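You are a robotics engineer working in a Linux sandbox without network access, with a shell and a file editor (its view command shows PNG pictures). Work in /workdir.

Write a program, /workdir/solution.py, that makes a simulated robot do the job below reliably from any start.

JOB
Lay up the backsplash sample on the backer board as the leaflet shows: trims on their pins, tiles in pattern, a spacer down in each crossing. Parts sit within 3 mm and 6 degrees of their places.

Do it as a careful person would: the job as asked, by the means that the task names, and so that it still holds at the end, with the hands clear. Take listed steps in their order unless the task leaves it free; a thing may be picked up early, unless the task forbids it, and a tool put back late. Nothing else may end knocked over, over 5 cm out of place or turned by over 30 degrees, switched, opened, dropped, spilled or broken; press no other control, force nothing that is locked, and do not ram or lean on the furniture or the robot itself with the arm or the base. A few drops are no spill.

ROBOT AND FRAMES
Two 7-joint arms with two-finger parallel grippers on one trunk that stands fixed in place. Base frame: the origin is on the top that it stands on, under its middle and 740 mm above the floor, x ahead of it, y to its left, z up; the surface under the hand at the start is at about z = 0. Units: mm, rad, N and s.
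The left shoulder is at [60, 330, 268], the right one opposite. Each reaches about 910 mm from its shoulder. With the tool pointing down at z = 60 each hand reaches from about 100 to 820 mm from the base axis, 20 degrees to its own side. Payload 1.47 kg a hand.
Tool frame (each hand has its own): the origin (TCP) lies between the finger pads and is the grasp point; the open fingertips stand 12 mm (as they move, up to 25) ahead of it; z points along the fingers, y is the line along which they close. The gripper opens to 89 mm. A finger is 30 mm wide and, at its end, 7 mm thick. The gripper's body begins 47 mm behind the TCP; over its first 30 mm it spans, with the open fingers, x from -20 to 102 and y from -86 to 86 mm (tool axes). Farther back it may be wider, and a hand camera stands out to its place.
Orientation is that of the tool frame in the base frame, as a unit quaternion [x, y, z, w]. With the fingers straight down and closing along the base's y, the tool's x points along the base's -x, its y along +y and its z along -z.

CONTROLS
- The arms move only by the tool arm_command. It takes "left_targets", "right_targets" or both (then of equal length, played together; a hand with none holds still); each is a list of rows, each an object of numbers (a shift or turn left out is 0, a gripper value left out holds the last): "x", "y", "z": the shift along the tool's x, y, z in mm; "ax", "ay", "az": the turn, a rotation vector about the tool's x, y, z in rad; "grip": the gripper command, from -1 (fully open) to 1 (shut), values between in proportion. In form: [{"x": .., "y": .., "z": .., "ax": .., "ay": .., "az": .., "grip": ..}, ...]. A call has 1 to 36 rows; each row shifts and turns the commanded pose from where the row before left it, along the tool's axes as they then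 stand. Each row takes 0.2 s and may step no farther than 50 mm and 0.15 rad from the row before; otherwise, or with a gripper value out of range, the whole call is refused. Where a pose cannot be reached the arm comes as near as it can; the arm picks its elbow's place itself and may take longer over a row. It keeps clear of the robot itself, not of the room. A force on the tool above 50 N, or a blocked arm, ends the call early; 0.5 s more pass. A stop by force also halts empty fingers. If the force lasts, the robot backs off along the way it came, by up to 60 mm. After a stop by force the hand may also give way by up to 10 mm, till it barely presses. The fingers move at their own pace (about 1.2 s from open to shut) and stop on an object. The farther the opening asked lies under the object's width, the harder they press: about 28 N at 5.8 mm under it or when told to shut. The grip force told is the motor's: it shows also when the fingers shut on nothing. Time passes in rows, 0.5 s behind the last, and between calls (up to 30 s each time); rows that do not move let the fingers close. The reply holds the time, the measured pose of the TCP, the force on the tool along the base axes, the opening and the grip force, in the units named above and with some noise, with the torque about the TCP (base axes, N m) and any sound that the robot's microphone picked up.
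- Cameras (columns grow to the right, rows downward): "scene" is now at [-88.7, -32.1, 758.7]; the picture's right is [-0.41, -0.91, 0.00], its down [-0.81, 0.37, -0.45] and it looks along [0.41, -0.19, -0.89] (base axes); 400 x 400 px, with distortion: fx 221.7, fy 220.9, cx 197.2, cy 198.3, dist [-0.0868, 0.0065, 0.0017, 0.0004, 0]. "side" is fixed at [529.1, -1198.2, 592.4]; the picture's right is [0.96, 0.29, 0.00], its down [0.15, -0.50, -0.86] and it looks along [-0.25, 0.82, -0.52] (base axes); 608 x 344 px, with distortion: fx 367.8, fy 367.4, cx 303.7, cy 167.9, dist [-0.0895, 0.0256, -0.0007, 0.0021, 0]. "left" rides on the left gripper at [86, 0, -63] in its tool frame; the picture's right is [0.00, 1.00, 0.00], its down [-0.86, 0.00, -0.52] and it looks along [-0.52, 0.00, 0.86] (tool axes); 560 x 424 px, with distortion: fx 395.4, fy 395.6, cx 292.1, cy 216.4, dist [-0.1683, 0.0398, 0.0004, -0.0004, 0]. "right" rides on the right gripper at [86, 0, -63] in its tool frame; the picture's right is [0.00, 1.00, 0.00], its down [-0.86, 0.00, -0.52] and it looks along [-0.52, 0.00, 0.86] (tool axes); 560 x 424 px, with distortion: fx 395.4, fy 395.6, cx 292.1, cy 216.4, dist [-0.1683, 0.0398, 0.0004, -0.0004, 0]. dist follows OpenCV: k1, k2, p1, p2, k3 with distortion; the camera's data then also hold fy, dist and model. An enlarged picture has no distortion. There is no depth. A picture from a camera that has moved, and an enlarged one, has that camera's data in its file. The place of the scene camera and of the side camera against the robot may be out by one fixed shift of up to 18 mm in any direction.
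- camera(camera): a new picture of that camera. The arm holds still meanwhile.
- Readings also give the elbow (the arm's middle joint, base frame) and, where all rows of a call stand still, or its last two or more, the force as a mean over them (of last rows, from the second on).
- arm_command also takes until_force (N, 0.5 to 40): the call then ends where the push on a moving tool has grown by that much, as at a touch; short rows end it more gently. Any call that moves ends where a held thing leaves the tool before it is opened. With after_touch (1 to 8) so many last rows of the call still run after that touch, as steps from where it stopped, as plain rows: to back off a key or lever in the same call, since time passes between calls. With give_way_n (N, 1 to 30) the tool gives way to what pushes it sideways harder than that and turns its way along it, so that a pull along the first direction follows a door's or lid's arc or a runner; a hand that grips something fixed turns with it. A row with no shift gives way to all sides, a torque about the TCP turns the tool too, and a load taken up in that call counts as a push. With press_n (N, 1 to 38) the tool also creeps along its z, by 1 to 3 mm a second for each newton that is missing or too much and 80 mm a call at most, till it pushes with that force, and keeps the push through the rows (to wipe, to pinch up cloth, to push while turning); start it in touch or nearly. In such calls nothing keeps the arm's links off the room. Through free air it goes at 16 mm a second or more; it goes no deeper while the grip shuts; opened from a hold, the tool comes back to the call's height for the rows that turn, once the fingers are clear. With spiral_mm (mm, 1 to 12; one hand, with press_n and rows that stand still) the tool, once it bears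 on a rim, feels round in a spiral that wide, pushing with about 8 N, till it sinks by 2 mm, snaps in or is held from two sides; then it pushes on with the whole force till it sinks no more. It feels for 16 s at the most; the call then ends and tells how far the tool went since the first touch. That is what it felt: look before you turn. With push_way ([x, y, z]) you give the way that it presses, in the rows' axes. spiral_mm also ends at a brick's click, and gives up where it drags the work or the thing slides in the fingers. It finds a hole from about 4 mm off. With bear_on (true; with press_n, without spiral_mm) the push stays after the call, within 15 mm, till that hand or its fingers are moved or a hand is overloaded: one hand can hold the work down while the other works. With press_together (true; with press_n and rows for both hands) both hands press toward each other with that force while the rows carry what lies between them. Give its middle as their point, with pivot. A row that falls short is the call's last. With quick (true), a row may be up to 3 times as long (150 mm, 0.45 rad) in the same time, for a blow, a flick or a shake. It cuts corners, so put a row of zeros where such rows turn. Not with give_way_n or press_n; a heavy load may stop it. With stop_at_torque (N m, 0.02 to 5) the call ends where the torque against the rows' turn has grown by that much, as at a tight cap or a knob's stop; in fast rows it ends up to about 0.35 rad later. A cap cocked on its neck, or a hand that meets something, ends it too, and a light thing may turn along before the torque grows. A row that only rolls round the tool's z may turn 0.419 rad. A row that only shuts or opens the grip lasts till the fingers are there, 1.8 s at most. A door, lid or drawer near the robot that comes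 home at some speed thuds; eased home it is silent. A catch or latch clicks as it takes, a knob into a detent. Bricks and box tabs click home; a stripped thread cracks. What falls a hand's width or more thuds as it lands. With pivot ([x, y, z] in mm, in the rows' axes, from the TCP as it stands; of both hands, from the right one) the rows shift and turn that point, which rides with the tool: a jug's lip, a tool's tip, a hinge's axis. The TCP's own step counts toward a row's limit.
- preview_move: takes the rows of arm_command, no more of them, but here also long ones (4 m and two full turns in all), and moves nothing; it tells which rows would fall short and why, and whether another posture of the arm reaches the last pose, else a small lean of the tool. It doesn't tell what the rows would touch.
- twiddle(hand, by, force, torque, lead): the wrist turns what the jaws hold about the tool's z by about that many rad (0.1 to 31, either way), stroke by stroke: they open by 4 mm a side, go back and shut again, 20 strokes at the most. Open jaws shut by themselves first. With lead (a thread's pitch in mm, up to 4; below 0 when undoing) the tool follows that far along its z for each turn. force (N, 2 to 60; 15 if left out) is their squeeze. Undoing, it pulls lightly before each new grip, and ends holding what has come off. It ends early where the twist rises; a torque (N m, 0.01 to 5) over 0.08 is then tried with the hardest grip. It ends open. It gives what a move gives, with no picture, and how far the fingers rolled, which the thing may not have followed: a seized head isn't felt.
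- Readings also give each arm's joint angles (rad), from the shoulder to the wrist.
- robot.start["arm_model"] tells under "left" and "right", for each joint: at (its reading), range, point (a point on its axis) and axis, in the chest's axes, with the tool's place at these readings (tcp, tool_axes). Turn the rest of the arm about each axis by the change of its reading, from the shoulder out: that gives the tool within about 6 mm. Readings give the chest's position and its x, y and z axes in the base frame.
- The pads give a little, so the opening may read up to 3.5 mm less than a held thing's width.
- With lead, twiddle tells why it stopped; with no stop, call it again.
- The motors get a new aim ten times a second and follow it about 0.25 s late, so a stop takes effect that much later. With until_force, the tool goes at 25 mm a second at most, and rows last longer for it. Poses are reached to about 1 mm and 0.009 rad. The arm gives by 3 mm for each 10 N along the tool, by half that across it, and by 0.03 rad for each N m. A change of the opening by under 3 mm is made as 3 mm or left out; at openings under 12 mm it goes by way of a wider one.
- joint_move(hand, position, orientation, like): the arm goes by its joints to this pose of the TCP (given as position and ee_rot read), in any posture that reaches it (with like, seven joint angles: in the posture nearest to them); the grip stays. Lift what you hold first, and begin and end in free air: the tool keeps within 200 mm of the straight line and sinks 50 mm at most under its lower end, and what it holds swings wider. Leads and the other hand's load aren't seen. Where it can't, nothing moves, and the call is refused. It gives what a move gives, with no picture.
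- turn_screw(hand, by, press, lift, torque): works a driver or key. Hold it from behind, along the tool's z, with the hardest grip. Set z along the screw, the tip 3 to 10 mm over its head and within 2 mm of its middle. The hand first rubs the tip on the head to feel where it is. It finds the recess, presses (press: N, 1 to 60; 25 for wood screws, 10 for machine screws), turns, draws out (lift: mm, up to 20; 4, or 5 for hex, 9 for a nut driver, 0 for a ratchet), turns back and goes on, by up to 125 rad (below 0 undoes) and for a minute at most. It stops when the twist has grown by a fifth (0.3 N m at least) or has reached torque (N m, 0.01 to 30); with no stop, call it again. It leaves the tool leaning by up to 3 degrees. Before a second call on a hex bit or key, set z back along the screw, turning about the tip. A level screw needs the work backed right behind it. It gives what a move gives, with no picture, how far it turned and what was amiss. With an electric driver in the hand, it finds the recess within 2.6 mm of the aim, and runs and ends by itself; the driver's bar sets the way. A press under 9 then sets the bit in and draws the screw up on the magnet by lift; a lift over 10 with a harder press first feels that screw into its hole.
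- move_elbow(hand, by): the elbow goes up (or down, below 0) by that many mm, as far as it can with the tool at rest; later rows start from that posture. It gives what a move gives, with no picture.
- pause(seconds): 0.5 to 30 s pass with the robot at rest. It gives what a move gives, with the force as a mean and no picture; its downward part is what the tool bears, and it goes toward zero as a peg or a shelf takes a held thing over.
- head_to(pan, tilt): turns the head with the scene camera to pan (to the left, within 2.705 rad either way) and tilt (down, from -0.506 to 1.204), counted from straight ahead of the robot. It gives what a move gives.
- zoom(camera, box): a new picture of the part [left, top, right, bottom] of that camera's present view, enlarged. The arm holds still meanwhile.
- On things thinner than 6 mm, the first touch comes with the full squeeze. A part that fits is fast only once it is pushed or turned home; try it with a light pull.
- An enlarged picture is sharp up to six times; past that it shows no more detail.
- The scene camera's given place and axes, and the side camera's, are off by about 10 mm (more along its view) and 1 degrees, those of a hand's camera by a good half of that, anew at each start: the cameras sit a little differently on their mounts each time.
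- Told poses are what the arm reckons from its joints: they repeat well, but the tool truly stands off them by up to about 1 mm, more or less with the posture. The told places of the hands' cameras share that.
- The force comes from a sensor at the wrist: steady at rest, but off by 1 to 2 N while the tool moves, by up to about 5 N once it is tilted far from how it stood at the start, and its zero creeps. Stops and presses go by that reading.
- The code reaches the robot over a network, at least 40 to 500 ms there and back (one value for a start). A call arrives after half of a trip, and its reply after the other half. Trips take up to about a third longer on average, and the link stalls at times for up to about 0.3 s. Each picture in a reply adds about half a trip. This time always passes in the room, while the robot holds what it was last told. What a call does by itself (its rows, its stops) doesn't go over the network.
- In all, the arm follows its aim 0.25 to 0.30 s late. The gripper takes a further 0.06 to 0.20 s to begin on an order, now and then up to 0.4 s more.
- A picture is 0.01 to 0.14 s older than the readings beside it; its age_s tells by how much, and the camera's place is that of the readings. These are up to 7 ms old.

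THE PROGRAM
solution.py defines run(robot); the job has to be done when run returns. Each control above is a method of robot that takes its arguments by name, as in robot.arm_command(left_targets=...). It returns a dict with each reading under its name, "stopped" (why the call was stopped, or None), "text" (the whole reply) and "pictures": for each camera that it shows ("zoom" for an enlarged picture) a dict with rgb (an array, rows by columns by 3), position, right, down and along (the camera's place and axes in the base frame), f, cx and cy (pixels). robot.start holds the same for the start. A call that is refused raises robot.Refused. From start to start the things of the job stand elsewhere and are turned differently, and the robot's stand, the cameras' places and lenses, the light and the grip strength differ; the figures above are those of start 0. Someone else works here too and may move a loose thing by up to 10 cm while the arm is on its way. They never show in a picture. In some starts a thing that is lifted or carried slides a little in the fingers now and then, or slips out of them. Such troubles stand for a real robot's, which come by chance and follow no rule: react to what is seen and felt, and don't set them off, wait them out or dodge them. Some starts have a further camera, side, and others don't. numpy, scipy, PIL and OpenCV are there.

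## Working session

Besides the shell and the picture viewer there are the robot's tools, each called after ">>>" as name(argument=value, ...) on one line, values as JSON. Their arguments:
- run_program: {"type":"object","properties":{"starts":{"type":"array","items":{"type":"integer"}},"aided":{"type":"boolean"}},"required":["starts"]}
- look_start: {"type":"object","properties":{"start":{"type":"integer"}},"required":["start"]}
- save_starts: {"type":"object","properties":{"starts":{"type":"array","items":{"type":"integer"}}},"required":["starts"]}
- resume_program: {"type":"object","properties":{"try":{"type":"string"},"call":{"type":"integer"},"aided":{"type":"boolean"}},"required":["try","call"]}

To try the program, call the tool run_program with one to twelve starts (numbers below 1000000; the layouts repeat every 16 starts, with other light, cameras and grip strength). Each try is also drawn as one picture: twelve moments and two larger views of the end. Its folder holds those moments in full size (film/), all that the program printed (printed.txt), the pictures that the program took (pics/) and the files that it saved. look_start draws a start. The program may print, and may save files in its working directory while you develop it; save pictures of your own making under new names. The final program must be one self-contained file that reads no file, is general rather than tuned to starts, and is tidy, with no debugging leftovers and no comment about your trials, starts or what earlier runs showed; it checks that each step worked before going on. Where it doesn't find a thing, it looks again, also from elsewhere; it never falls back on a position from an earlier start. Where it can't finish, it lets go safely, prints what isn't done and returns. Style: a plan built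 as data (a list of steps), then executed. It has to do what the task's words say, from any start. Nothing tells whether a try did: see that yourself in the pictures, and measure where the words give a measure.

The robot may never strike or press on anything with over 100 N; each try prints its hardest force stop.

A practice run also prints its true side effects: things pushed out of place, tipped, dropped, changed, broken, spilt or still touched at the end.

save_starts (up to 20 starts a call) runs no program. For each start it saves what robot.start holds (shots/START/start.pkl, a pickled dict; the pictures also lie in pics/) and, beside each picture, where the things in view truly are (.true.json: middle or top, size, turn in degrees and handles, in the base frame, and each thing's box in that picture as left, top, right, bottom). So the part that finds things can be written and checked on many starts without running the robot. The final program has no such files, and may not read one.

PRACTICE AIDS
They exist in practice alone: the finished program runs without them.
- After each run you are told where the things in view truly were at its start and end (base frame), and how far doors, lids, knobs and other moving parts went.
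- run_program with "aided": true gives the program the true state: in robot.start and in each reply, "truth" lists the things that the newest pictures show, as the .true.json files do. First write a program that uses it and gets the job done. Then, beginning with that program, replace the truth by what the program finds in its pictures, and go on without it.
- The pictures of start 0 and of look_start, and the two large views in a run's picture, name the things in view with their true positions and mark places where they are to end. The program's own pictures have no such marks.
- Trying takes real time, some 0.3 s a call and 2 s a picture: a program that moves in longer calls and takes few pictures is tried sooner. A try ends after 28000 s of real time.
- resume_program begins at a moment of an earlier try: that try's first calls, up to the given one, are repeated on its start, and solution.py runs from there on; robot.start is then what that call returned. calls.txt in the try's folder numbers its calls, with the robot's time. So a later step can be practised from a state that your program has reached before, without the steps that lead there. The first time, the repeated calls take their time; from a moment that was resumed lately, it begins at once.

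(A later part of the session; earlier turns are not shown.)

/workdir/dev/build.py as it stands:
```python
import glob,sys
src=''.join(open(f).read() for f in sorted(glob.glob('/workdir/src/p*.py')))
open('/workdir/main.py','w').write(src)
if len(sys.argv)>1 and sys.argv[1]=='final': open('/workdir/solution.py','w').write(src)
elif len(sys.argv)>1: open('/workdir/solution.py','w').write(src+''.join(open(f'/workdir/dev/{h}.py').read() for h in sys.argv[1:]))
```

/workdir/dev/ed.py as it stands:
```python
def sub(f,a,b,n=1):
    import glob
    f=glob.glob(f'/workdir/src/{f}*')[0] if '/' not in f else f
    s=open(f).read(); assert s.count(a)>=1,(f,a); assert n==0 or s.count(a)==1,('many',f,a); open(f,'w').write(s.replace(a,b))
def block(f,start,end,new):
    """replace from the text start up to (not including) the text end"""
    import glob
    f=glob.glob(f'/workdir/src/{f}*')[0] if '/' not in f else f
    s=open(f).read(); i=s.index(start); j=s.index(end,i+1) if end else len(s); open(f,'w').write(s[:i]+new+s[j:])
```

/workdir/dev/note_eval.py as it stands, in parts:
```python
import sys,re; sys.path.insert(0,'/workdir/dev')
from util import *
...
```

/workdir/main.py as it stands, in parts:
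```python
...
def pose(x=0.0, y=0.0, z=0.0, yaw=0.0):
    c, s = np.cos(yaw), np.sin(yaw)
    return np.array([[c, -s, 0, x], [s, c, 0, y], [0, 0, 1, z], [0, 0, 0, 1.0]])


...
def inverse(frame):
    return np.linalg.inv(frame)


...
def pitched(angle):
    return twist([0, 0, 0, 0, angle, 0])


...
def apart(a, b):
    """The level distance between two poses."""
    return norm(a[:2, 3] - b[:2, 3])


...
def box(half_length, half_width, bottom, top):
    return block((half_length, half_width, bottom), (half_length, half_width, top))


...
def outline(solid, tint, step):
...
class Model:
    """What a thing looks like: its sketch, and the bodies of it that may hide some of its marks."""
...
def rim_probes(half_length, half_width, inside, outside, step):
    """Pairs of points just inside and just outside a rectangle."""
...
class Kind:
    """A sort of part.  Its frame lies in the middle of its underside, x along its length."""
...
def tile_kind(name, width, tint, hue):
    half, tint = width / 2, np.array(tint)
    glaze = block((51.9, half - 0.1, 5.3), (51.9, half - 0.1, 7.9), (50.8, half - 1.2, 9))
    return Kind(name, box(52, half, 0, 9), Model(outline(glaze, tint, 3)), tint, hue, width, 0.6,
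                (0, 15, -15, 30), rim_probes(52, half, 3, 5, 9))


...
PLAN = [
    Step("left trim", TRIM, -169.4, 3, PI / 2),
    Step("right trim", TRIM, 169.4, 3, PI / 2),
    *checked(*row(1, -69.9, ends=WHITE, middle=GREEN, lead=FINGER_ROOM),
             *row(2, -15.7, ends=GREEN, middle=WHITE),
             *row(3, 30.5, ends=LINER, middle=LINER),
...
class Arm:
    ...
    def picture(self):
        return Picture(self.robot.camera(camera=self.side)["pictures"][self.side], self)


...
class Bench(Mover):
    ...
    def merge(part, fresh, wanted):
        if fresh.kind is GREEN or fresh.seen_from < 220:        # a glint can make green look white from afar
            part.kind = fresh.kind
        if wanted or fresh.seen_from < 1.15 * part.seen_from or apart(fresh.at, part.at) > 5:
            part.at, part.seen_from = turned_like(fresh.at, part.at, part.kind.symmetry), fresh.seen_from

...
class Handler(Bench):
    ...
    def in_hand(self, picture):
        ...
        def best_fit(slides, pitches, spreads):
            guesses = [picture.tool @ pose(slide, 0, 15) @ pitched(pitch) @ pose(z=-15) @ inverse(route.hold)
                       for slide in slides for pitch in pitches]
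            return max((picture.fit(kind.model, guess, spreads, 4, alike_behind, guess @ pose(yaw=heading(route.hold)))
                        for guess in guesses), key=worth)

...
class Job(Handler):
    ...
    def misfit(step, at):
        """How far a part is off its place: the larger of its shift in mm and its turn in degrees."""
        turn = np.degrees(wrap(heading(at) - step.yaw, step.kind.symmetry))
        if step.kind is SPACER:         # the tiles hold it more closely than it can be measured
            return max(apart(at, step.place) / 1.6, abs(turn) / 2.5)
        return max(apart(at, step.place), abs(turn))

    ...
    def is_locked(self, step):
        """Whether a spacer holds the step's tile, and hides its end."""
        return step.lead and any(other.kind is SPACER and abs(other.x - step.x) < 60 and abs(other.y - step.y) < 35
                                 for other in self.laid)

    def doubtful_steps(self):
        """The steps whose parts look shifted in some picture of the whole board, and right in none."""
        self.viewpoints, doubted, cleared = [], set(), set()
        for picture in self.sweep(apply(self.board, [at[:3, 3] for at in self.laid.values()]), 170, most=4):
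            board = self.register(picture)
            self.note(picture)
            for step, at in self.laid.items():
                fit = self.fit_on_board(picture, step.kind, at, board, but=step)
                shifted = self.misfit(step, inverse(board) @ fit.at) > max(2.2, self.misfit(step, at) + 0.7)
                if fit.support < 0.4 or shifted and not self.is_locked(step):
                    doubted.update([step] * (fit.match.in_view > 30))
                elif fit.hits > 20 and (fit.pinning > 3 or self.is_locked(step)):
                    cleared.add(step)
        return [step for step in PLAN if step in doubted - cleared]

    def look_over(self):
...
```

```bash
cd /workdir && cat dev/ed.py && cat > /tmp/e.py <<'E'
import sys; sys.path.insert(0,'/workdir/dev')
from ed import *
sub('p2','''    glaze = block((51.9, half - 0.1, 5.3), (51.9, half - 0.1, 7.9), (50.8, half - 1.2, 9))
    return Kind(name, box(52, half, 0, 9), Model(outline(glaze, tint, 3)), tint, hue, width, 0.6,
                (0, 15, -15, 30), rim_probes(52, half, 3, 5, 9))
''','''    body = block((52, half, 0), (52, half, 7.9), (50.9, half - 1.1, 9))
    glaze = block((51.9, half - 0.1, 5.3), (51.9, half - 0.1, 7.9), (50.8, half - 1.2, 9))
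    return Kind(name, body, Model(outline(glaze, tint, 3)), tint, hue, width, tip_height=0.6,
                shifts=(0, 15, -15, 30), probes=rim_probes(52, half, 3, 5, 9))
''')
sub('p6','''        if wanted or fresh.seen_from < 1.15 * part.seen_from or apart(fresh.at, part.at) > 5:
''','''        is_news = wanted or fresh.seen_from < 1.15 * part.seen_from or apart(fresh.at, part.at) > 5
        if is_news and fresh.kind.fallen_from is part.kind.fallen_from:
''')
sub('p7','''            guesses = [picture.tool @ pose(slide, 0, 15) @ pitched(pitch) @ pose(z=-15) @ inverse(route.hold)
                       for slide in slides for pitch in pitches]
''','''            tipped = [picture.tool @ pose(z=15) @ pitched(pitch) @ pose(z=-15) for pitch in pitches]
            guesses = [tool @ inverse(route.hold) @ pose(*slide * route.hold[:2, 0])
                       for slide in slides for tool in tipped]
''')
sub('p8','''        return [step for step in PLAN if step in doubted - cleared]
''','''        poor = {step for step, at in self.laid.items()
                if step.lead and self.misfit(step, at) > 1.4 and not self.is_locked(step)}
        return [step for step in PLAN if step in (doubted - cleared) | poor]
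''')
sub('p8','''"""The steps whose parts look shifted in some picture of the whole board, and right in none."""''','''"""The steps whose parts lie poorly, or look shifted in a picture of the board and right in none."""''')
E
python3 /tmp/e.py && python3 dev/build.py && export OMP_NUM_THREADS=1 && cat dev/note_eval.py | head -40
```

```text
def sub(f,a,b,n=1):
    import glob
    f=glob.glob(f'/workdir/src/{f}*')[0] if '/' not in f else f
    s=open(f).read(); assert s.count(a)>=1,(f,a); assert n==0 or s.count(a)==1,('many',f,a); open(f,'w').write(s.replace(a,b))
def block(f,start,end,new):
    """replace from the text start up to (not including) the text end"""
    import glob
    f=glob.glob(f'/workdir/src/{f}*')[0] if '/' not in f else f
    s=open(f).read(); i=s.index(start); j=s.index(end,i+1) if end else len(s); open(f,'w').write(s[:i]+new+s[j:])
import sys,re; sys.path.insert(0,'/workdir/dev')
from util import *
from multiprocessing import Pool
cv2.setNumThreads(1)
data=pickle.load(open('/tmp/noted.pkl','rb'))
def odd(x): return x['tilt']>2 or min(abs(x['centre'][2]-5),abs(x['centre'][2]-17))>1.5
def one(k):
    s=data[k]; b,pic=restore(s); T=[x for x in s['truth'] if 'tile' in x['name'] or 'trim' in x['name']]
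    O=[x for x in T if 'tile' in x['name'] and odd(x)]
    near=lambda p,x:norm(p.at[:2,3]-x['centre'][:2])
    w=None
    if s['wanted']:
        xy=[float(v) for v in s['wanted'].split(',')[:2]]; w=min(b.loose,key=lambda p:norm(p.at[:2,3]-xy))
    b.loose=[p for p in b.loose if p is w or all(near(p,x)>25 for x in O)]
    before={id(p):p.at for p in b.loose}; t=time.process_time(); out=[]
    try: b.note(pic,w)
    except Setback: out.append(('lostwanted',s['run'],s['n'],w.kind.name))
    t=time.process_time()-t
    for p in b.loose:
        if p.kind.width==14 or (id(p) in before and before[id(p)] is p.at): continue
        c=apply(p.at,(0,0,p.kind.height/2)); x=min(T,key=lambda x:norm(c-x['centre'])) if T else None
        if x is None or norm(c-x['centre'])>25: out.append(('ghost',s['run'],s['n'],p.kind.name,P(inverse(b.board)@p.at),round(np.degrees(tilt(p.at))))); continue
        out.append(('odd' if x in O else 'flat',s['run'],s['n'],round(float(norm(c-x['centre'])),1),round(np.degrees(tilt(p.at))),x['tilt'],round(p.seen_from)))
    for x in O:
        if all(near(p,x)>25 for p in b.loose):
            pts=np.array(x['centre'])+lattice((-40,40),(-40,40),(0,))
            if pic.shows(pts,b.screens()).all(): out.append(('missed',s['run'],s['n'],round(norm(pic.eye-x['centre']))))
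    return out,t
keep=[k for k,s in enumerate(data) if not (s['run']=='204' and s['n']>206 or s['run']=='206' and s['n']>182 or s['run']=='201' and s['n']>240 or s['run']=='207' and s['n']>160)]
if len(sys.argv)>1: keep=[k for k in keep if any('tile' in x['name'] and odd(x) for x in data[k]['truth'])]
with Pool(2) as p: R=p.map(one,keep,8)
out=sum((r[0] for r in R),[]); print('cpu',np.percentile([r[1] for r in R],[50,90,100]))
F=[o for o in out if o[0]=='flat']; print([o[1:] for o in F if o[3]>5]); print('flat',len(F),'err',np.percentile([o[3] for o in F],[50,95,100]),'tilted',[o[1:] for o in F if o[4]>1][:25])
print('odd',' '.join(f"{o[1]}#{o[2]}:e{o[3]},{o[4]}/{o[5]},d{o[6]}" for o in out if o[0]=='odd' and (o[3]>4 or abs(o[4]-o[5])>4)),'of',sum(o[0]=='odd' for o in out))
for k in ('missed','ghost','lostwanted'): L=[o[1:] for o in out if o[0]==k]; print(k,len(L),L[:14])
```

```bash
cd /workdir && export OMP_NUM_THREADS=1 && cat > /tmp/e.py <<'E'
import sys; sys.path.insert(0,'/workdir/dev')
from ed import *
sub('p7','''            tipped = [picture.tool @ pose(z=15) @ pitched(pitch) @ pose(z=-15) for pitch in pitches]
''','''            tools = [picture.tool @ pose(z=15) @ pitched(pitch) @ pose(z=-15) for pitch in pitches]
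''')
sub('p7','for tool in tipped]','for tool in tools]')
E
python3 /tmp/e.py && python3 dev/build.py hook job && ls -la /tmp/noted.pkl && timeout 550 python3 dev/note_eval.py odd 2>&1 | cut -c1-900
```

```text
-rw-r--r-- 1 agent agent 340154628 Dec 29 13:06 /tmp/noted.pkl
cpu [0.64 1.36 2.27]
[]
flat 21 err [0.7 1.5 1.7] tilted []
odd 201#163:e3.4,9/15,d355 207#42:e1.7,10/18,d379 207#53:e2.2,10/18,d381 of 48
missed 2 [('205', 119, 318), ('205', 148, 356)]
ghost 0 []
lostwanted 0 []
```

>>> run_program(starts=[312,313,314,315,316,317,318,319,309,437])

```text
start 312: the program ran to its end; ended at 909 s after 742 calls; force stops 0; side effects: none; picture: runs/036_start312/film.png
truly, at the start (base frame, mm): backer board middle [310.0, -278.0, 11.0], turned -92.0 degrees; edge trim middle [223.0, -760.0, 6.0], turned -92.0 degrees; edge trim middle [216.0, -675.0, 6.0], turned -99.0 degrees; wall tile middle [217.0, -550.0, 5.0], turned -93.0 degrees; wall tile middle [555.0, 171.0, 5.0], turned 12.0 degrees; wall tile middle [263.0, 98.0, 5.0], turned -79.0 degrees; wall tile middle [600.0, 57.0, 5.0], turned -137.0 degrees; wall tile middle [10.0, -135.0, 5.0], turned -120.0 degrees; wall tile middle [366.0, 183.0, 5.0], turned 93.0 degrees; liner tile middle [499.0, -628.0, 5.0], turned -101.0 degrees; liner tile middle [400.0, -591.0, 5.0], turned -10.0 degrees; liner tile middle [29.0, -471.0, 5.0], turned 74.0 degrees; wall tile middle [77.0, 135.0, 5.0], turned -58.0 degrees; wall tile middle [416.0, 6.0, 5.0], turned -83.0 degrees; wall tile middle [302.0, -34.0, 5.0], turned 2.0 degrees; cross spacer middle [503.0, 8.0, 14.0], turned 81.0 degrees
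truly, at the end (base frame, mm): backer board middle [310.0, -278.0, 11.0], turned -92.0 degrees; edge trim middle [308.0, -447.0, 19.0], turned -92.0 degrees; edge trim middle [318.0, -108.0, 19.0], turned -92.0 degrees; wall tile middle [237.0, -383.0, 17.0], turned -92.0 degrees; wall tile middle [387.0, -280.0, 17.0], turned 88.0 degrees; wall tile middle [295.0, -278.0, 17.0], turned -92.0 degrees; wall tile middle [292.0, -386.0, 17.0], turned -92.0 degrees; wall tile middle [384.0, -389.0, 17.0], turned -92.0 degrees; wall tile middle [299.0, -168.0, 17.0], turned 88.0 degrees; liner tile middle [344.0, -171.0, 17.0], turned -91.0 degrees; liner tile middle [338.0, -388.0, 17.0], turned 88.0 degrees; liner tile middle [341.0, -279.0, 17.0], turned 88.0 degrees; wall tile middle [391.0, -171.0, 17.0], turned -92.0 degrees; wall tile middle [241.0, -275.0, 17.0], turned -91.0 degrees; wall tile middle [244.0, -167.0, 17.0], turned 88.0 degrees; cross spacer middle [324.0, -225.0, 27.0], turned 89.0 degrees
The sample is laid up.
908.6 169 cpu 45 setbacks 3

start 313: the program ran to its end; ended at 982 s after 707 calls; force stops 0; side effects: none; picture: runs/036_start313/film.png
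truly, at the start (base frame, mm): backer board middle [312.0, -290.0, 11.0], turned -90.0 degrees; edge trim middle [235.0, -704.0, 6.0], turned -89.0 degrees; edge trim middle [267.0, -771.0, 6.0], turned 107.0 degrees; wall tile middle [215.0, -567.0, 5.0], turned -77.0 degrees; wall tile middle [568.0, 155.0, 5.0], turned 24.0 degrees; wall tile middle [135.0, -11.0, 5.0], turned -98.0 degrees; wall tile middle [450.0, 0.0, 5.0], turned -98.0 degrees; wall tile middle [440.0, 129.0, 5.0], turned 120.0 degrees; wall tile middle [586.0, 29.0, 5.0], turned -55.0 degrees; liner tile middle [445.0, -586.0, 5.0], turned -80.0 degrees; liner tile middle [336.0, -597.0, 5.0], turned 147.0 degrees; liner tile middle [12.0, -495.0, 5.0], turned -84.0 degrees; wall tile middle [168.0, 118.0, 5.0], turned 177.0 degrees; wall tile middle [303.0, 41.0, 5.0], turned -80.0 degrees; wall tile middle [215.0, -35.0, 5.0], turned -86.0 degrees; cross spacer middle [472.0, -171.0, 14.0], turned -131.0 degrees
truly, at the end (base frame, mm): backer board middle [312.0, -290.0, 11.0], turned -90.0 degrees; edge trim middle [315.0, -120.0, 19.0], turned -90.0 degrees; edge trim middle [315.0, -459.0, 19.0], turned 90.0 degrees; wall tile middle [296.0, -290.0, 17.0], turned -90.0 degrees; wall tile middle [390.0, -290.0, 17.0], turned 90.0 degrees; wall tile middle [242.0, -398.0, 17.0], turned -90.0 degrees; wall tile middle [297.0, -183.0, 17.0], turned -90.0 degrees; wall tile middle [389.0, -181.0, 17.0], turned 90.0 degrees; wall tile middle [297.0, -398.0, 17.0], turned 90.0 degrees; liner tile middle [343.0, -182.0, 17.0], turned -90.0 degrees; liner tile middle [343.0, -398.0, 17.0], turned -90.0 degrees; liner tile middle [343.0, -290.0, 17.0], turned -90.0 degrees; wall tile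 middle [389.0, -398.0, 17.0], turned 90.0 degrees; wall tile middle [242.0, -290.0, 17.0], turned -90.0 degrees; wall tile middle [243.0, -181.0, 17.0], turned -90.0 degrees; cross spacer middle [324.0, -344.0, 27.0], turned -90.0 degrees
The sample is laid up.
982.4 165 cpu 40 setbacks 2

start 314: the program ran to its end; ended at 905 s after 729 calls; force stops 0; side effects: none; picture: runs/036_start314/film.png
truly, at the start (base frame, mm): backer board middle [317.0, 118.0, 11.0], turned -95.0 degrees; edge trim middle [432.0, -388.0, 6.0], turned -77.0 degrees; edge trim middle [221.0, -343.0, 6.0], turned 89.0 degrees; wall tile middle [128.0, -54.0, 5.0], turned -90.0 degrees; wall tile middle [482.0, 552.0, 5.0], turned -93.0 degrees; wall tile middle [27.0, 456.0, 5.0], turned 164.0 degrees; wall tile middle [455.0, 383.0, 5.0], turned -92.0 degrees; wall tile middle [213.0, 392.0, 5.0], turned -108.0 degrees; wall tile middle [405.0, 529.0, 5.0], turned -87.0 degrees; liner tile middle [468.0, -170.0, 5.0], turned 93.0 degrees; liner tile middle [173.0, -212.0, 5.0], turned -39.0 degrees; liner tile middle [312.0, -160.0, 5.0], turned -90.0 degrees; wall tile middle [215.0, 554.0, 5.0], turned 179.0 degrees; wall tile middle [334.0, 392.0, 5.0], turned -75.0 degrees; wall tile middle [82.0, 184.0, 5.0], turned 131.0 degrees; cross spacer middle [599.0, 384.0, 14.0], turned 24.0 degrees
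truly, at the end (base frame, mm): backer board middle [317.0, 118.0, 11.0], turned -95.0 degrees; edge trim middle [336.0, 286.0, 19.0], turned -95.0 degrees; edge trim middle [305.0, -51.0, 19.0], turned -95.0 degrees; wall tile middle [238.0, 16.0, 17.0], turned -95.0 degrees; wall tile middle [394.0, 111.0, 17.0], turned -95.0 degrees; wall tile middle [385.0, 3.0, 17.0], turned -95.0 degrees; wall tile middle [311.0, 227.0, 17.0], turned -95.0 degrees; wall tile middle [403.0, 219.0, 17.0], turned -95.0 degrees; wall tile middle [292.0, 11.0, 17.0], turned -94.0 degrees; liner tile middle [338.0, 8.0, 17.0], turned 85.0 degrees; liner tile middle [348.0, 115.0, 17.0], turned -95.0 degrees; liner tile middle [357.0, 223.0, 17.0], turned -95.0 degrees; wall tile middle [301.0, 120.0, 17.0], turned -95.0 degrees; wall tile middle [247.0, 123.0, 17.0], turned -95.0 degrees; wall tile middle [256.0, 232.0, 17.0], turned 85.0 degrees; cross spacer middle [372.0, 168.0, 27.0], turned -5.0 degrees
The sample is laid up.
904.8 168 cpu 49 setbacks 2

start 315: the program ran to its end; ended at 3407 s after 1835 calls; force stops 1, the hardest at 72 N; side effects: none; picture: runs/036_start315/film.png
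truly, at the start (base frame, mm): backer board middle [301.0, -298.0, 11.0], turned -88.0 degrees; edge trim middle [298.0, -692.0, 6.0], turned -91.0 degrees; edge trim middle [287.0, -760.0, 6.0], turned 111.0 degrees; wall tile middle [145.0, -611.0, 5.0], turned 169.0 degrees; wall tile middle [447.0, 163.0, 5.0], turned -91.0 degrees; wall tile middle [296.0, 133.0, 5.0], turned -100.0 degrees; wall tile middle [455.0, -4.0, 5.0], turned -80.0 degrees; wall tile middle [611.0, 40.0, 5.0], turned 86.0 degrees; wall tile middle [377.0, 104.0, 5.0], turned -87.0 degrees; liner tile middle [342.0, -585.0, 5.0], turned -115.0 degrees; liner tile middle [502.0, -643.0, 5.0], turned -87.0 degrees; liner tile middle [125.0, -479.0, 5.0], turned -102.0 degrees; wall tile middle [88.0, 110.0, 5.0], turned -128.0 degrees; wall tile middle [376.0, -19.0, 5.0], turned -89.0 degrees; wall tile middle [101.0, -140.0, 5.0], turned -77.0 degrees; cross spacer middle [537.0, -9.0, 14.0], turned -97.0 degrees
truly, at the end (base frame, mm): backer board middle [240.0, -323.0, 11.0], turned -95.0 degrees; edge trim middle [258.0, -155.0, 19.0], turned -95.0 degrees; edge trim middle [227.0, -492.0, 19.0], turned 85.0 degrees; wall tile middle [326.0, -221.0, 17.0], turned 85.0 degrees; wall tile middle [316.0, -330.0, 17.0], turned -95.0 degrees; wall tile middle [225.0, -322.0, 17.0], turned -96.0 degrees; wall tile middle [234.0, -214.0, 17.0], turned -95.0 degrees; wall tile middle [306.0, -438.0, 17.0], turned 84.0 degrees; wall tile middle [214.0, -430.0, 17.0], turned -95.0 degrees; liner tile middle [280.0, -217.0, 17.0], turned -95.0 degrees; liner tile middle [260.0, -434.0, 17.0], turned -95.0 degrees; liner tile middle [270.0, -326.0, 17.0], turned -95.0 degrees; wall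 tile middle [160.0, -424.0, 17.0], turned -95.0 degrees; wall tile middle [170.0, -316.0, 17.0], turned -95.0 degrees; wall tile middle [180.0, -209.0, 17.0], turned -95.0 degrees; cross spacer middle [294.0, -273.0, 27.0], turned -93.0 degrees
The sample is laid up.
3406.7 617 cpu 268 setbacks 24

start 316: the program ran to its end; ended at 915 s after 739 calls; force stops 0; side effects: none; picture: runs/036_start316/film.png
truly, at the start (base frame, mm): backer board middle [312.0, -190.0, 11.0], turned -90.0 degrees; edge trim middle [320.0, -575.0, 6.0], turned -90.0 degrees; edge trim middle [430.0, -643.0, 6.0], turned 107.0 degrees; wall tile middle [165.0, -595.0, 5.0], turned -83.0 degrees; wall tile middle [537.0, 268.0, 5.0], turned -52.0 degrees; wall tile middle [282.0, 215.0, 5.0], turned -82.0 degrees; wall tile middle [456.0, 111.0, 5.0], turned -97.0 degrees; wall tile middle [260.0, 67.0, 5.0], turned -87.0 degrees; wall tile middle [376.0, 263.0, 5.0], turned -107.0 degrees; liner tile middle [427.0, -491.0, 5.0], turned -86.0 degrees; liner tile middle [216.0, -477.0, 5.0], turned 37.0 degrees; liner tile middle [152.0, -140.0, 5.0], turned -87.0 degrees; wall tile middle [175.0, 262.0, 5.0], turned 75.0 degrees; wall tile middle [340.0, 66.0, 5.0], turned -84.0 degrees; wall tile middle [131.0, 59.0, 5.0], turned 94.0 degrees; cross spacer middle [528.0, 128.0, 14.0], turned 73.0 degrees
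truly, at the end (base frame, mm): backer board middle [312.0, -190.0, 11.0], turned -90.0 degrees; edge trim middle [316.0, -21.0, 19.0], turned -90.0 degrees; edge trim middle [316.0, -359.0, 19.0], turned 90.0 degrees; wall tile middle [242.0, -299.0, 17.0], turned -90.0 degrees; wall tile middle [389.0, -191.0, 17.0], turned -90.0 degrees; wall tile middle [389.0, -81.0, 17.0], turned -90.0 degrees; wall tile middle [296.0, -81.0, 17.0], turned -90.0 degrees; wall tile middle [242.0, -82.0, 17.0], turned -90.0 degrees; wall tile middle [297.0, -299.0, 17.0], turned -89.0 degrees; liner tile middle [343.0, -82.0, 17.0], turned -90.0 degrees; liner tile middle [343.0, -190.0, 17.0], turned 90.0 degrees; liner tile middle [342.0, -298.0, 17.0], turned -90.0 degrees; wall tile middle [389.0, -298.0, 17.0], turned 90.0 degrees; wall tile middle [243.0, -190.0, 17.0], turned -90.0 degrees; wall tile middle [296.0, -190.0, 17.0], turned 90.0 degrees; cross spacer middle [323.0, -136.0, 27.0], turned 90.0 degrees
The sample is laid up.
915.4 165 cpu 39 setbacks 0

start 317: the program ran to its end; ended at 1029 s after 692 calls; force stops 0; side effects: none; picture: runs/036_start317/film.png
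truly, at the start (base frame, mm): backer board middle [312.0, -290.0, 11.0], turned -90.0 degrees; edge trim middle [327.0, -679.0, 6.0], turned -90.0 degrees; edge trim middle [284.0, -750.0, 6.0], turned -82.0 degrees; wall tile middle [112.0, -186.0, 5.0], turned -58.0 degrees; wall tile middle [401.0, 138.0, 5.0], turned 24.0 degrees; wall tile middle [259.0, 168.0, 5.0], turned -165.0 degrees; wall tile middle [573.0, 40.0, 5.0], turned -6.0 degrees; wall tile middle [281.0, 25.0, 5.0], turned -71.0 degrees; wall tile middle [583.0, 150.0, 5.0], turned 176.0 degrees; liner tile middle [447.0, -571.0, 5.0], turned -107.0 degrees; liner tile middle [366.0, -572.0, 5.0], turned -72.0 degrees; liner tile middle [225.0, -592.0, 5.0], turned -102.0 degrees; wall tile middle [140.0, 149.0, 5.0], turned -66.0 degrees; wall tile middle [425.0, -26.0, 5.0], turned -97.0 degrees; wall tile middle [151.0, -48.0, 5.0], turned -88.0 degrees; cross spacer middle [559.0, -44.0, 14.0], turned 47.0 degrees
truly, at the end (base frame, mm): backer board middle [312.0, -290.0, 11.0], turned -90.0 degrees; edge trim middle [315.0, -120.0, 19.0], turned -90.0 degrees; edge trim middle [315.0, -460.0, 19.0], turned -90.0 degrees; wall tile middle [389.0, -399.0, 17.0], turned -90.0 degrees; wall tile middle [297.0, -182.0, 17.0], turned 91.0 degrees; wall tile middle [390.0, -182.0, 17.0], turned -90.0 degrees; wall tile middle [297.0, -399.0, 17.0], turned -90.0 degrees; wall tile middle [243.0, -182.0, 17.0], turned -90.0 degrees; wall tile middle [389.0, -290.0, 17.0], turned 90.0 degrees; liner tile middle [343.0, -398.0, 17.0], turned -90.0 degrees; liner tile middle [343.0, -182.0, 17.0], turned -89.0 degrees; liner tile middle [343.0, -290.0, 17.0], turned -90.0 degrees; wall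 tile middle [297.0, -290.0, 17.0], turned -90.0 degrees; wall tile middle [242.0, -291.0, 17.0], turned -90.0 degrees; wall tile middle [242.0, -399.0, 17.0], turned -90.0 degrees; cross spacer middle [363.0, -236.0, 27.0], turned 89.0 degrees
The sample is laid up.
1029.1 159 cpu 39 setbacks 1

start 318: the program ran to its end; ended at 1058 s after 789 calls; force stops 0; side effects: none; picture: runs/036_start318/film.png
truly, at the start (base frame, mm): backer board middle [312.0, -190.0, 11.0], turned -90.0 degrees; edge trim middle [302.0, -585.0, 6.0], turned -89.0 degrees; edge trim middle [298.0, -665.0, 6.0], turned -89.0 degrees; wall tile middle [188.0, -452.0, 5.0], turned 104.0 degrees; wall tile middle [545.0, 212.0, 5.0], turned 116.0 degrees; wall tile middle [295.0, 237.0, 5.0], turned -89.0 degrees; wall tile middle [460.0, 82.0, 5.0], turned -100.0 degrees; wall tile middle [300.0, 49.0, 5.0], turned -178.0 degrees; wall tile middle [380.0, 252.0, 5.0], turned -72.0 degrees; liner tile middle [544.0, -540.0, 5.0], turned 85.0 degrees; liner tile middle [431.0, -448.0, 5.0], turned -84.0 degrees; liner tile middle [327.0, -487.0, 5.0], turned -113.0 degrees; wall tile middle [32.0, 143.0, 5.0], turned -165.0 degrees; wall tile middle [108.0, -123.0, 5.0], turned -94.0 degrees; wall tile middle [190.0, 138.0, 5.0], turned -163.0 degrees; cross spacer middle [479.0, -8.0, 14.0], turned -26.0 degrees
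truly, at the end (base frame, mm): backer board middle [312.0, -190.0, 11.0], turned -90.0 degrees; edge trim middle [315.0, -20.0, 19.0], turned -90.0 degrees; edge trim middle [315.0, -360.0, 19.0], turned -90.0 degrees; wall tile middle [243.0, -298.0, 17.0], turned 90.0 degrees; wall tile middle [389.0, -190.0, 17.0], turned 90.0 degrees; wall tile middle [297.0, -190.0, 17.0], turned -90.0 degrees; wall tile middle [242.0, -190.0, 17.0], turned -90.0 degrees; wall tile middle [242.0, -82.0, 17.0], turned -90.0 degrees; wall tile middle [296.0, -82.0, 17.0], turned -90.0 degrees; liner tile middle [343.0, -190.0, 17.0], turned 91.0 degrees; liner tile middle [343.0, -81.0, 17.0], turned -90.0 degrees; liner tile middle [343.0, -298.0, 17.0], turned -89.0 degrees; wall tile middle [389.0, -298.0, 17.0], turned -90.0 degrees; wall tile middle [297.0, -298.0, 17.0], turned -89.0 degrees; wall tile middle [389.0, -81.0, 17.0], turned -89.0 degrees; cross spacer middle [270.0, -137.0, 27.0], turned 0.0 degrees
The sample is laid up.
1058.4 187 cpu 47 setbacks 4

start 319: the program ran to its end; ended at 1061 s after 842 calls; force stops 0; side effects: none; picture: runs/036_start319/film.png
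truly, at the start (base frame, mm): backer board middle [311.0, -292.0, 11.0], turned -89.0 degrees; edge trim middle [257.0, -736.0, 6.0], turned 90.0 degrees; edge trim middle [419.0, -672.0, 6.0], turned -93.0 degrees; wall tile middle [98.0, -559.0, 5.0], turned 149.0 degrees; wall tile middle [580.0, 160.0, 5.0], turned 103.0 degrees; wall tile middle [296.0, 84.0, 5.0], turned -98.0 degrees; wall tile middle [462.0, 11.0, 5.0], turned -92.0 degrees; wall tile middle [82.0, -214.0, 5.0], turned -162.0 degrees; wall tile middle [374.0, 157.0, 5.0], turned -91.0 degrees; liner tile middle [487.0, -540.0, 5.0], turned -11.0 degrees; liner tile middle [309.0, -563.0, 5.0], turned -80.0 degrees; liner tile middle [78.0, -436.0, 5.0], turned 162.0 degrees; wall tile middle [167.0, 127.0, 5.0], turned -83.0 degrees; wall tile middle [387.0, 5.0, 5.0], turned -86.0 degrees; wall tile middle [152.0, -14.0, 5.0], turned 39.0 degrees; cross spacer middle [455.0, 157.0, 14.0], turned -152.0 degrees
truly, at the end (base frame, mm): backer board middle [311.0, -292.0, 11.0], turned -89.0 degrees; edge trim middle [316.0, -462.0, 19.0], turned 91.0 degrees; edge trim middle [312.0, -122.0, 19.0], turned -90.0 degrees; wall tile middle [242.0, -401.0, 17.0], turned 91.0 degrees; wall tile middle [388.0, -292.0, 17.0], turned 90.0 degrees; wall tile middle [295.0, -292.0, 17.0], turned -89.0 degrees; wall tile middle [295.0, -184.0, 17.0], turned -90.0 degrees; wall tile middle [390.0, -399.0, 17.0], turned 91.0 degrees; wall tile middle [296.0, -401.0, 17.0], turned -90.0 degrees; liner tile middle [343.0, -400.0, 17.0], turned 91.0 degrees; liner tile middle [341.0, -184.0, 17.0], turned -89.0 degrees; liner tile middle [342.0, -292.0, 17.0], turned 90.0 degrees; wall tile middle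 [387.0, -183.0, 17.0], turned -89.0 degrees; wall tile middle [241.0, -293.0, 17.0], turned -89.0 degrees; wall tile middle [240.0, -184.0, 17.0], turned 90.0 degrees; cross spacer middle [361.0, -238.0, 27.0], turned -179.0 degrees
The sample is laid up.
1060.6 186 cpu 54 setbacks 4

start 309: the program ran to its end; ended at 526 s after 226 calls; force stops 0; side effects: none; picture: runs/036_start309/film.png
truly, at the start (base frame, mm): backer board middle [422.0, -7.0, 11.0], turned -179.0 degrees; edge trim middle [38.0, -215.0, 6.0], turned -64.0 degrees; edge trim middle [-4.0, 173.0, 6.0], turned -34.0 degrees; wall tile middle [413.0, 208.0, 5.0], turned 32.0 degrees; wall tile middle [732.0, -273.0, 5.0], turned -169.0 degrees; wall tile middle [900.0, -227.0, 5.0], turned -79.0 degrees; wall tile middle [680.0, -159.0, 5.0], turned -177.0 degrees; wall tile middle [683.0, 36.0, 5.0], turned -86.0 degrees; wall tile middle [817.0, -91.0, 5.0], turned -135.0 degrees; liner tile middle [115.0, -2.0, 5.0], turned -174.0 degrees; liner tile middle [94.0, -81.0, 5.0], turned 164.0 degrees; liner tile middle [166.0, 134.0, 5.0], turned 180.0 degrees; wall tile middle [744.0, 234.0, 5.0], turned 151.0 degrees; wall tile middle [687.0, -71.0, 5.0], turned -165.0 degrees; wall tile middle [789.0, 85.0, 5.0], turned -10.0 degrees; cross spacer middle [589.0, -170.0, 14.0], turned -179.0 degrees
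truly, at the end (base frame, mm): backer board middle [422.0, -7.0, 11.0], turned -179.0 degrees; edge trim middle [591.0, -8.0, 19.0], turned 1.0 degrees; edge trim middle [-36.0, 124.0, 6.0], turned -18.0 degrees; wall tile middle [413.0, 208.0, 5.0], turned 32.0 degrees; wall tile middle [732.0, -273.0, 5.0], turned -169.0 degrees; wall tile middle [900.0, -227.0, 5.0], turned -79.0 degrees; wall tile middle [680.0, -159.0, 5.0], turned -177.0 degrees; wall tile middle [683.0, 36.0, 5.0], turned -86.0 degrees; wall tile middle [817.0, -91.0, 5.0], turned -135.0 degrees; liner tile middle [115.0, -2.0, 5.0], turned -174.0 degrees; liner tile middle [94.0, -81.0, 5.0], turned 164.0 degrees; liner tile middle [166.0, 134.0, 5.0], turned 180.0 degrees; wall tile middle [744.0, 234.0, 5.0], turned 151.0 degrees; wall tile middle [687.0, -71.0, 5.0], turned -165.0 degrees; wall tile middle [789.0, 85.0, 5.0], turned -10.0 degrees; cross spacer middle [589.0, -170.0, 14.0], turned -179.0 degrees
Stopped: no trim can be brought to its place.
Not done: right trim; left white tile of row 1; right white tile of row 1; middle green tile of row 1; left green tile of row 2; right green tile of row 2; middle white tile of row 2; left blue liner of row 3; right blue liner of row 3; middle blue liner of row 3; left white tile of row 4; right white tile of row 4; middle green tile of row 4; left spacer over row 1; right spacer over row 1; left spacer over row 2; right spacer over row 2; left spacer over row 3; right spacer over row 3
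525.8 77 cpu 160 setbacks 10

start 437: the program ran to its end; ended at 506 s after 240 calls; force stops 0; side effects: none; picture: runs/036_start437/film.png
truly, at the start (base frame, mm): backer board middle [422.0, -7.0, 11.0], turned -179.0 degrees; edge trim middle [38.0, -215.0, 6.0], turned -64.0 degrees; edge trim middle [-4.0, 173.0, 6.0], turned -34.0 degrees; wall tile middle [413.0, 208.0, 5.0], turned 32.0 degrees; wall tile middle [732.0, -273.0, 5.0], turned -169.0 degrees; wall tile middle [900.0, -227.0, 5.0], turned -79.0 degrees; wall tile middle [680.0, -159.0, 5.0], turned -177.0 degrees; wall tile middle [683.0, 36.0, 5.0], turned -86.0 degrees; wall tile middle [817.0, -91.0, 5.0], turned -135.0 degrees; liner tile middle [115.0, -2.0, 5.0], turned -174.0 degrees; liner tile middle [94.0, -81.0, 5.0], turned 164.0 degrees; liner tile middle [166.0, 134.0, 5.0], turned 180.0 degrees; wall tile middle [744.0, 234.0, 5.0], turned 151.0 degrees; wall tile middle [687.0, -71.0, 5.0], turned -165.0 degrees; wall tile middle [789.0, 85.0, 5.0], turned -10.0 degrees; cross spacer middle [589.0, -170.0, 14.0], turned -179.0 degrees
truly, at the end (base frame, mm): backer board middle [422.0, -7.0, 11.0], turned -179.0 degrees; edge trim middle [591.0, -8.0, 19.0], turned 1.0 degrees; edge trim middle [-35.0, 129.0, 6.0], turned -25.0 degrees; wall tile middle [413.0, 208.0, 5.0], turned 32.0 degrees; wall tile middle [732.0, -273.0, 5.0], turned -169.0 degrees; wall tile middle [900.0, -227.0, 5.0], turned -79.0 degrees; wall tile middle [680.0, -159.0, 5.0], turned -177.0 degrees; wall tile middle [683.0, 36.0, 5.0], turned -86.0 degrees; wall tile middle [817.0, -91.0, 5.0], turned -135.0 degrees; liner tile middle [115.0, -2.0, 5.0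], turned -174.0 degrees; liner tile middle [94.0, -81.0, 5.0], turned 164.0 degrees; liner tile middle [166.0, 134.0, 5.0], turned 180.0 degrees; wall tile middle [744.0, 234.0, 5.0], turned 151.0 degrees; wall tile middle [712.0, -54.0, 5.0], turned -165.0 degrees; wall tile middle [789.0, 85.0, 5.0], turned -10.0 degrees; cross spacer middle [589.0, -170.0, 14.0], turned -179.0 degrees
Stopped: no trim can be brought to its place.
Not done: right trim; left white tile of row 1; right white tile of row 1; middle green tile of row 1; left green tile of row 2; right green tile of row 2; middle white tile of row 2; left blue liner of row 3; right blue liner of row 3; middle blue liner of row 3; left white tile of row 4; right white tile of row 4; middle green tile of row 4; left spacer over row 1; right spacer over row 1; left spacer over row 2; right spacer over row 2; left spacer over row 3; right spacer over row 3
505.8 84 cpu 81 setbacks 10
```

```bash
cd /workdir && grep -a "=====\|SETBACK\|DOUBT\|PREVIEW\|FAILED\|move_aside\|REFOUND\|drag_clear\|STOP" runs/036_start315/log.txt | grep -av "until_force" | sed -e 's/ q \[[^]]*\]//' | cut -c1-210 | head -70
```

```text
[ 114.1 c53] travel FAILED right (-37.2,-157.1,315.0 y120.0) [ 2.08 -0.99  0.    2.53  0.    1.61 -0.01] [cpu 5.93]
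[ 168.9 c79] lay ===== left trim: (-169.8,3.7,12.0 y90.0) misfit 0.79 [cpu 0.80]
[ 196.9 c98] lay ===== right trim: (169.1,3.8,12.0 y90.1) misfit 0.88 [cpu 0.40]
[ 246.8 c132] lay ===== left white tile of row 1: (-108.7,-69.7,12.0 y-0.1) misfit 0.57 [cpu 0.88]
[ 312.0 c169] lay ===== right white tile of row 1: (108.2,-69.4,12.0 y-0.1) misfit 0.47 [cpu 0.78]
[ 361.7 c201] lay ===== middle green tile of row 1: (-0.3,-69.6,12.0 y-0.1) misfit 0.49 [cpu 1.97]
[ 421.4 c244] lay ===== left green tile of row 2: (-108.0,-15.7,12.0 y0.3) misfit 0.29 [cpu 1.72]
[ 433.4 c253] SETBACK the green tile is not where it was
[ 442.3 c259] doubtful_steps DOUBT [] [cpu 0.90]
[ 485.5 c288] lay ===== right green tile of row 2: (108.4,-16.0,12.0 y0.2) misfit 0.36 [cpu 0.87]
[ 530.9 c318] lay ===== middle white tile of row 2: (0.4,-14.9,12.0 y-0.2) misfit 0.88 [cpu 0.58]
[ 574.1 c348] lay ===== left blue liner of row 3: (-108.6,30.5,12.0 y0.3) misfit 0.41 [cpu 0.56]
[ 623.1 c380] lay ===== right blue liner of row 3: (108.4,30.5,12.0 y-0.0) misfit 0.19 [cpu 0.76]
[ 666.4 c410] lay ===== middle blue liner of row 3: (0.1,31.1,12.0 y0.2) misfit 0.59 [cpu 0.60]
[ 713.7 c442] lay ===== left white tile of row 4: (-108.7,76.8,12.0 y0.6) misfit 0.61 [cpu 0.65]
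[ 742.8 c456]    . arm_c r 34 (348.3,-278.3,76.4 y5.2 tilt0.0,3.4) w 50.0 F [0.7, 2.6, -4.3]  STOP stopped in row 21 (right hand): the force on the tool passed its limit at 72 N (the readings are from after the
[ 742.8 c456] SETBACK the right hand did not get where it was sent
[ 756.3 c461] SETBACK the right hand did not get where it was sent
[ 765.5 c466] SETBACK the board is not where it was
[1081.4 c627] SETBACK the board was not found
[1084.8 c629] SETBACK the board is not where it was
[1439.2 c803] SETBACK the board was not found
[1445.3 c805] SETBACK the board is not where it was
[1747.7 c961] SETBACK the board was not found
[1753.4 c964] SETBACK the board is not where it was
[2052.3 c1114] SETBACK the board was not found
[2057.0 c1116] SETBACK the board is not where it was
[2411.1 c1291] SETBACK the board was not found
[2415.0 c1293] SETBACK the board is not where it was
[2684.2 c1429] refind_board REFOUND (239.1,-322.2,0.0 y-95.0) [cpu 24.01]
[2691.2 c1433] doubtful_steps DOUBT [] [cpu 1.90]
[2691.2 c1433] move_aside -> False [cpu 1.53]
[2718.4 c1446] drag_clear -> True [cpu 3.39]
[2777.5 c1484] lay ===== right white tile of row 4: (107.8,77.3,12.0 y0.2) misfit 0.72 [cpu 7.12]
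[2804.8 c1497]    . arm_c r 28 (327.5,-329.7,72.3 y84.9) w 45.6 F [-1.4, 1.1, 3.2]  STOP stopped in row 28 (right hand): the held thing left the tool; the commanded pose is now the measured one 
[2804.8 c1497] SETBACK the right hand did not get where it was sent
[2836.5 c1511] doubtful_steps DOUBT [] [cpu 7.17]
[2846.7 c1517] SETBACK the green tile is not where it was
[2887.7 c1536] doubtful_steps DOUBT [] [cpu 7.12]
[2903.0 c1546] SETBACK a finger met something on its way down
[2922.2 c1556] doubtful_steps DOUBT [] [cpu 5.02]
[2964.9 c1586] lay ===== middle green tile of row 4: (0.1,76.4,12.0 y0.5) misfit 0.51 [cpu 2.08]
[2983.7 c1596] doubtful_steps DOUBT [] [cpu 6.01]
[3024.3 c1615] lay ===== left spacer over row 1: (-54.1,-43.5,12.0 y1.1) misfit 0.45 [cpu 7.45]
[3052.3 c1634] lay ===== right spacer over row 1: (54.1,-43.4,12.0 y0.6) misfit 0.37 [cpu 1.47]
[3095.6 c1658] lay ===== left spacer over row 2: (-53.2,12.9,12.0 y-1.3) misfit 1.05 [cpu 1.15]
[3147.2 c1686] lay ===== right spacer over row 2: (55.1,11.3,12.0 y0.1) misfit 0.67 [cpu 1.04]
[3180.8 c1707] lay ===== left spacer over row 3: (-53.9,49.4,12.0 y0.5) misfit 0.20 [cpu 0.93]
[3191.4 c1716] SETBACK the spacer is not where it was
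[3207.3 c1725] doubtful_steps DOUBT [] [cpu 2.57]
[3213.8 c1729] SETBACK the spacer is not where it was
[3221.8 c1733] doubtful_steps DOUBT [] [cpu 2.35]
[3221.8 c1733] move_aside -> False [cpu 0.00]
[3231.8 c1737] SETBACK the fallen spacer is not where it was
[3244.7 c1744] doubtful_steps DOUBT [] [cpu 2.99]
[3250.5 c1748] SETBACK the spacer is not where it was
[3258.5 c1752] doubtful_steps DOUBT [] [cpu 2.36]
[3258.5 c1752] move_aside -> False [cpu 0.00]
[3267.9 c1756] SETBACK the fallen spacer is not where it was
[3275.3 c1760] doubtful_steps DOUBT [] [cpu 2.41]
[3300.8 c1774] SETBACK the spacer has slid too far in the fingers
[3324.6 c1786] doubtful_steps DOUBT [] [cpu 3.13]
[3331.3 c1790] SETBACK the spacer is not where it was
[3338.5 c1794] doubtful_steps DOUBT [] [cpu 2.27]
[3365.6 c1809] move_aside -> True [cpu 1.55]
[3394.1 c1828] lay ===== right spacer over row 3: (53.6,49.8,12.0 y0.1) misfit 0.27 [cpu 2.36]
[3403.1 c1834] doubtful_steps DOUBT [] [cpu 2.74]
```

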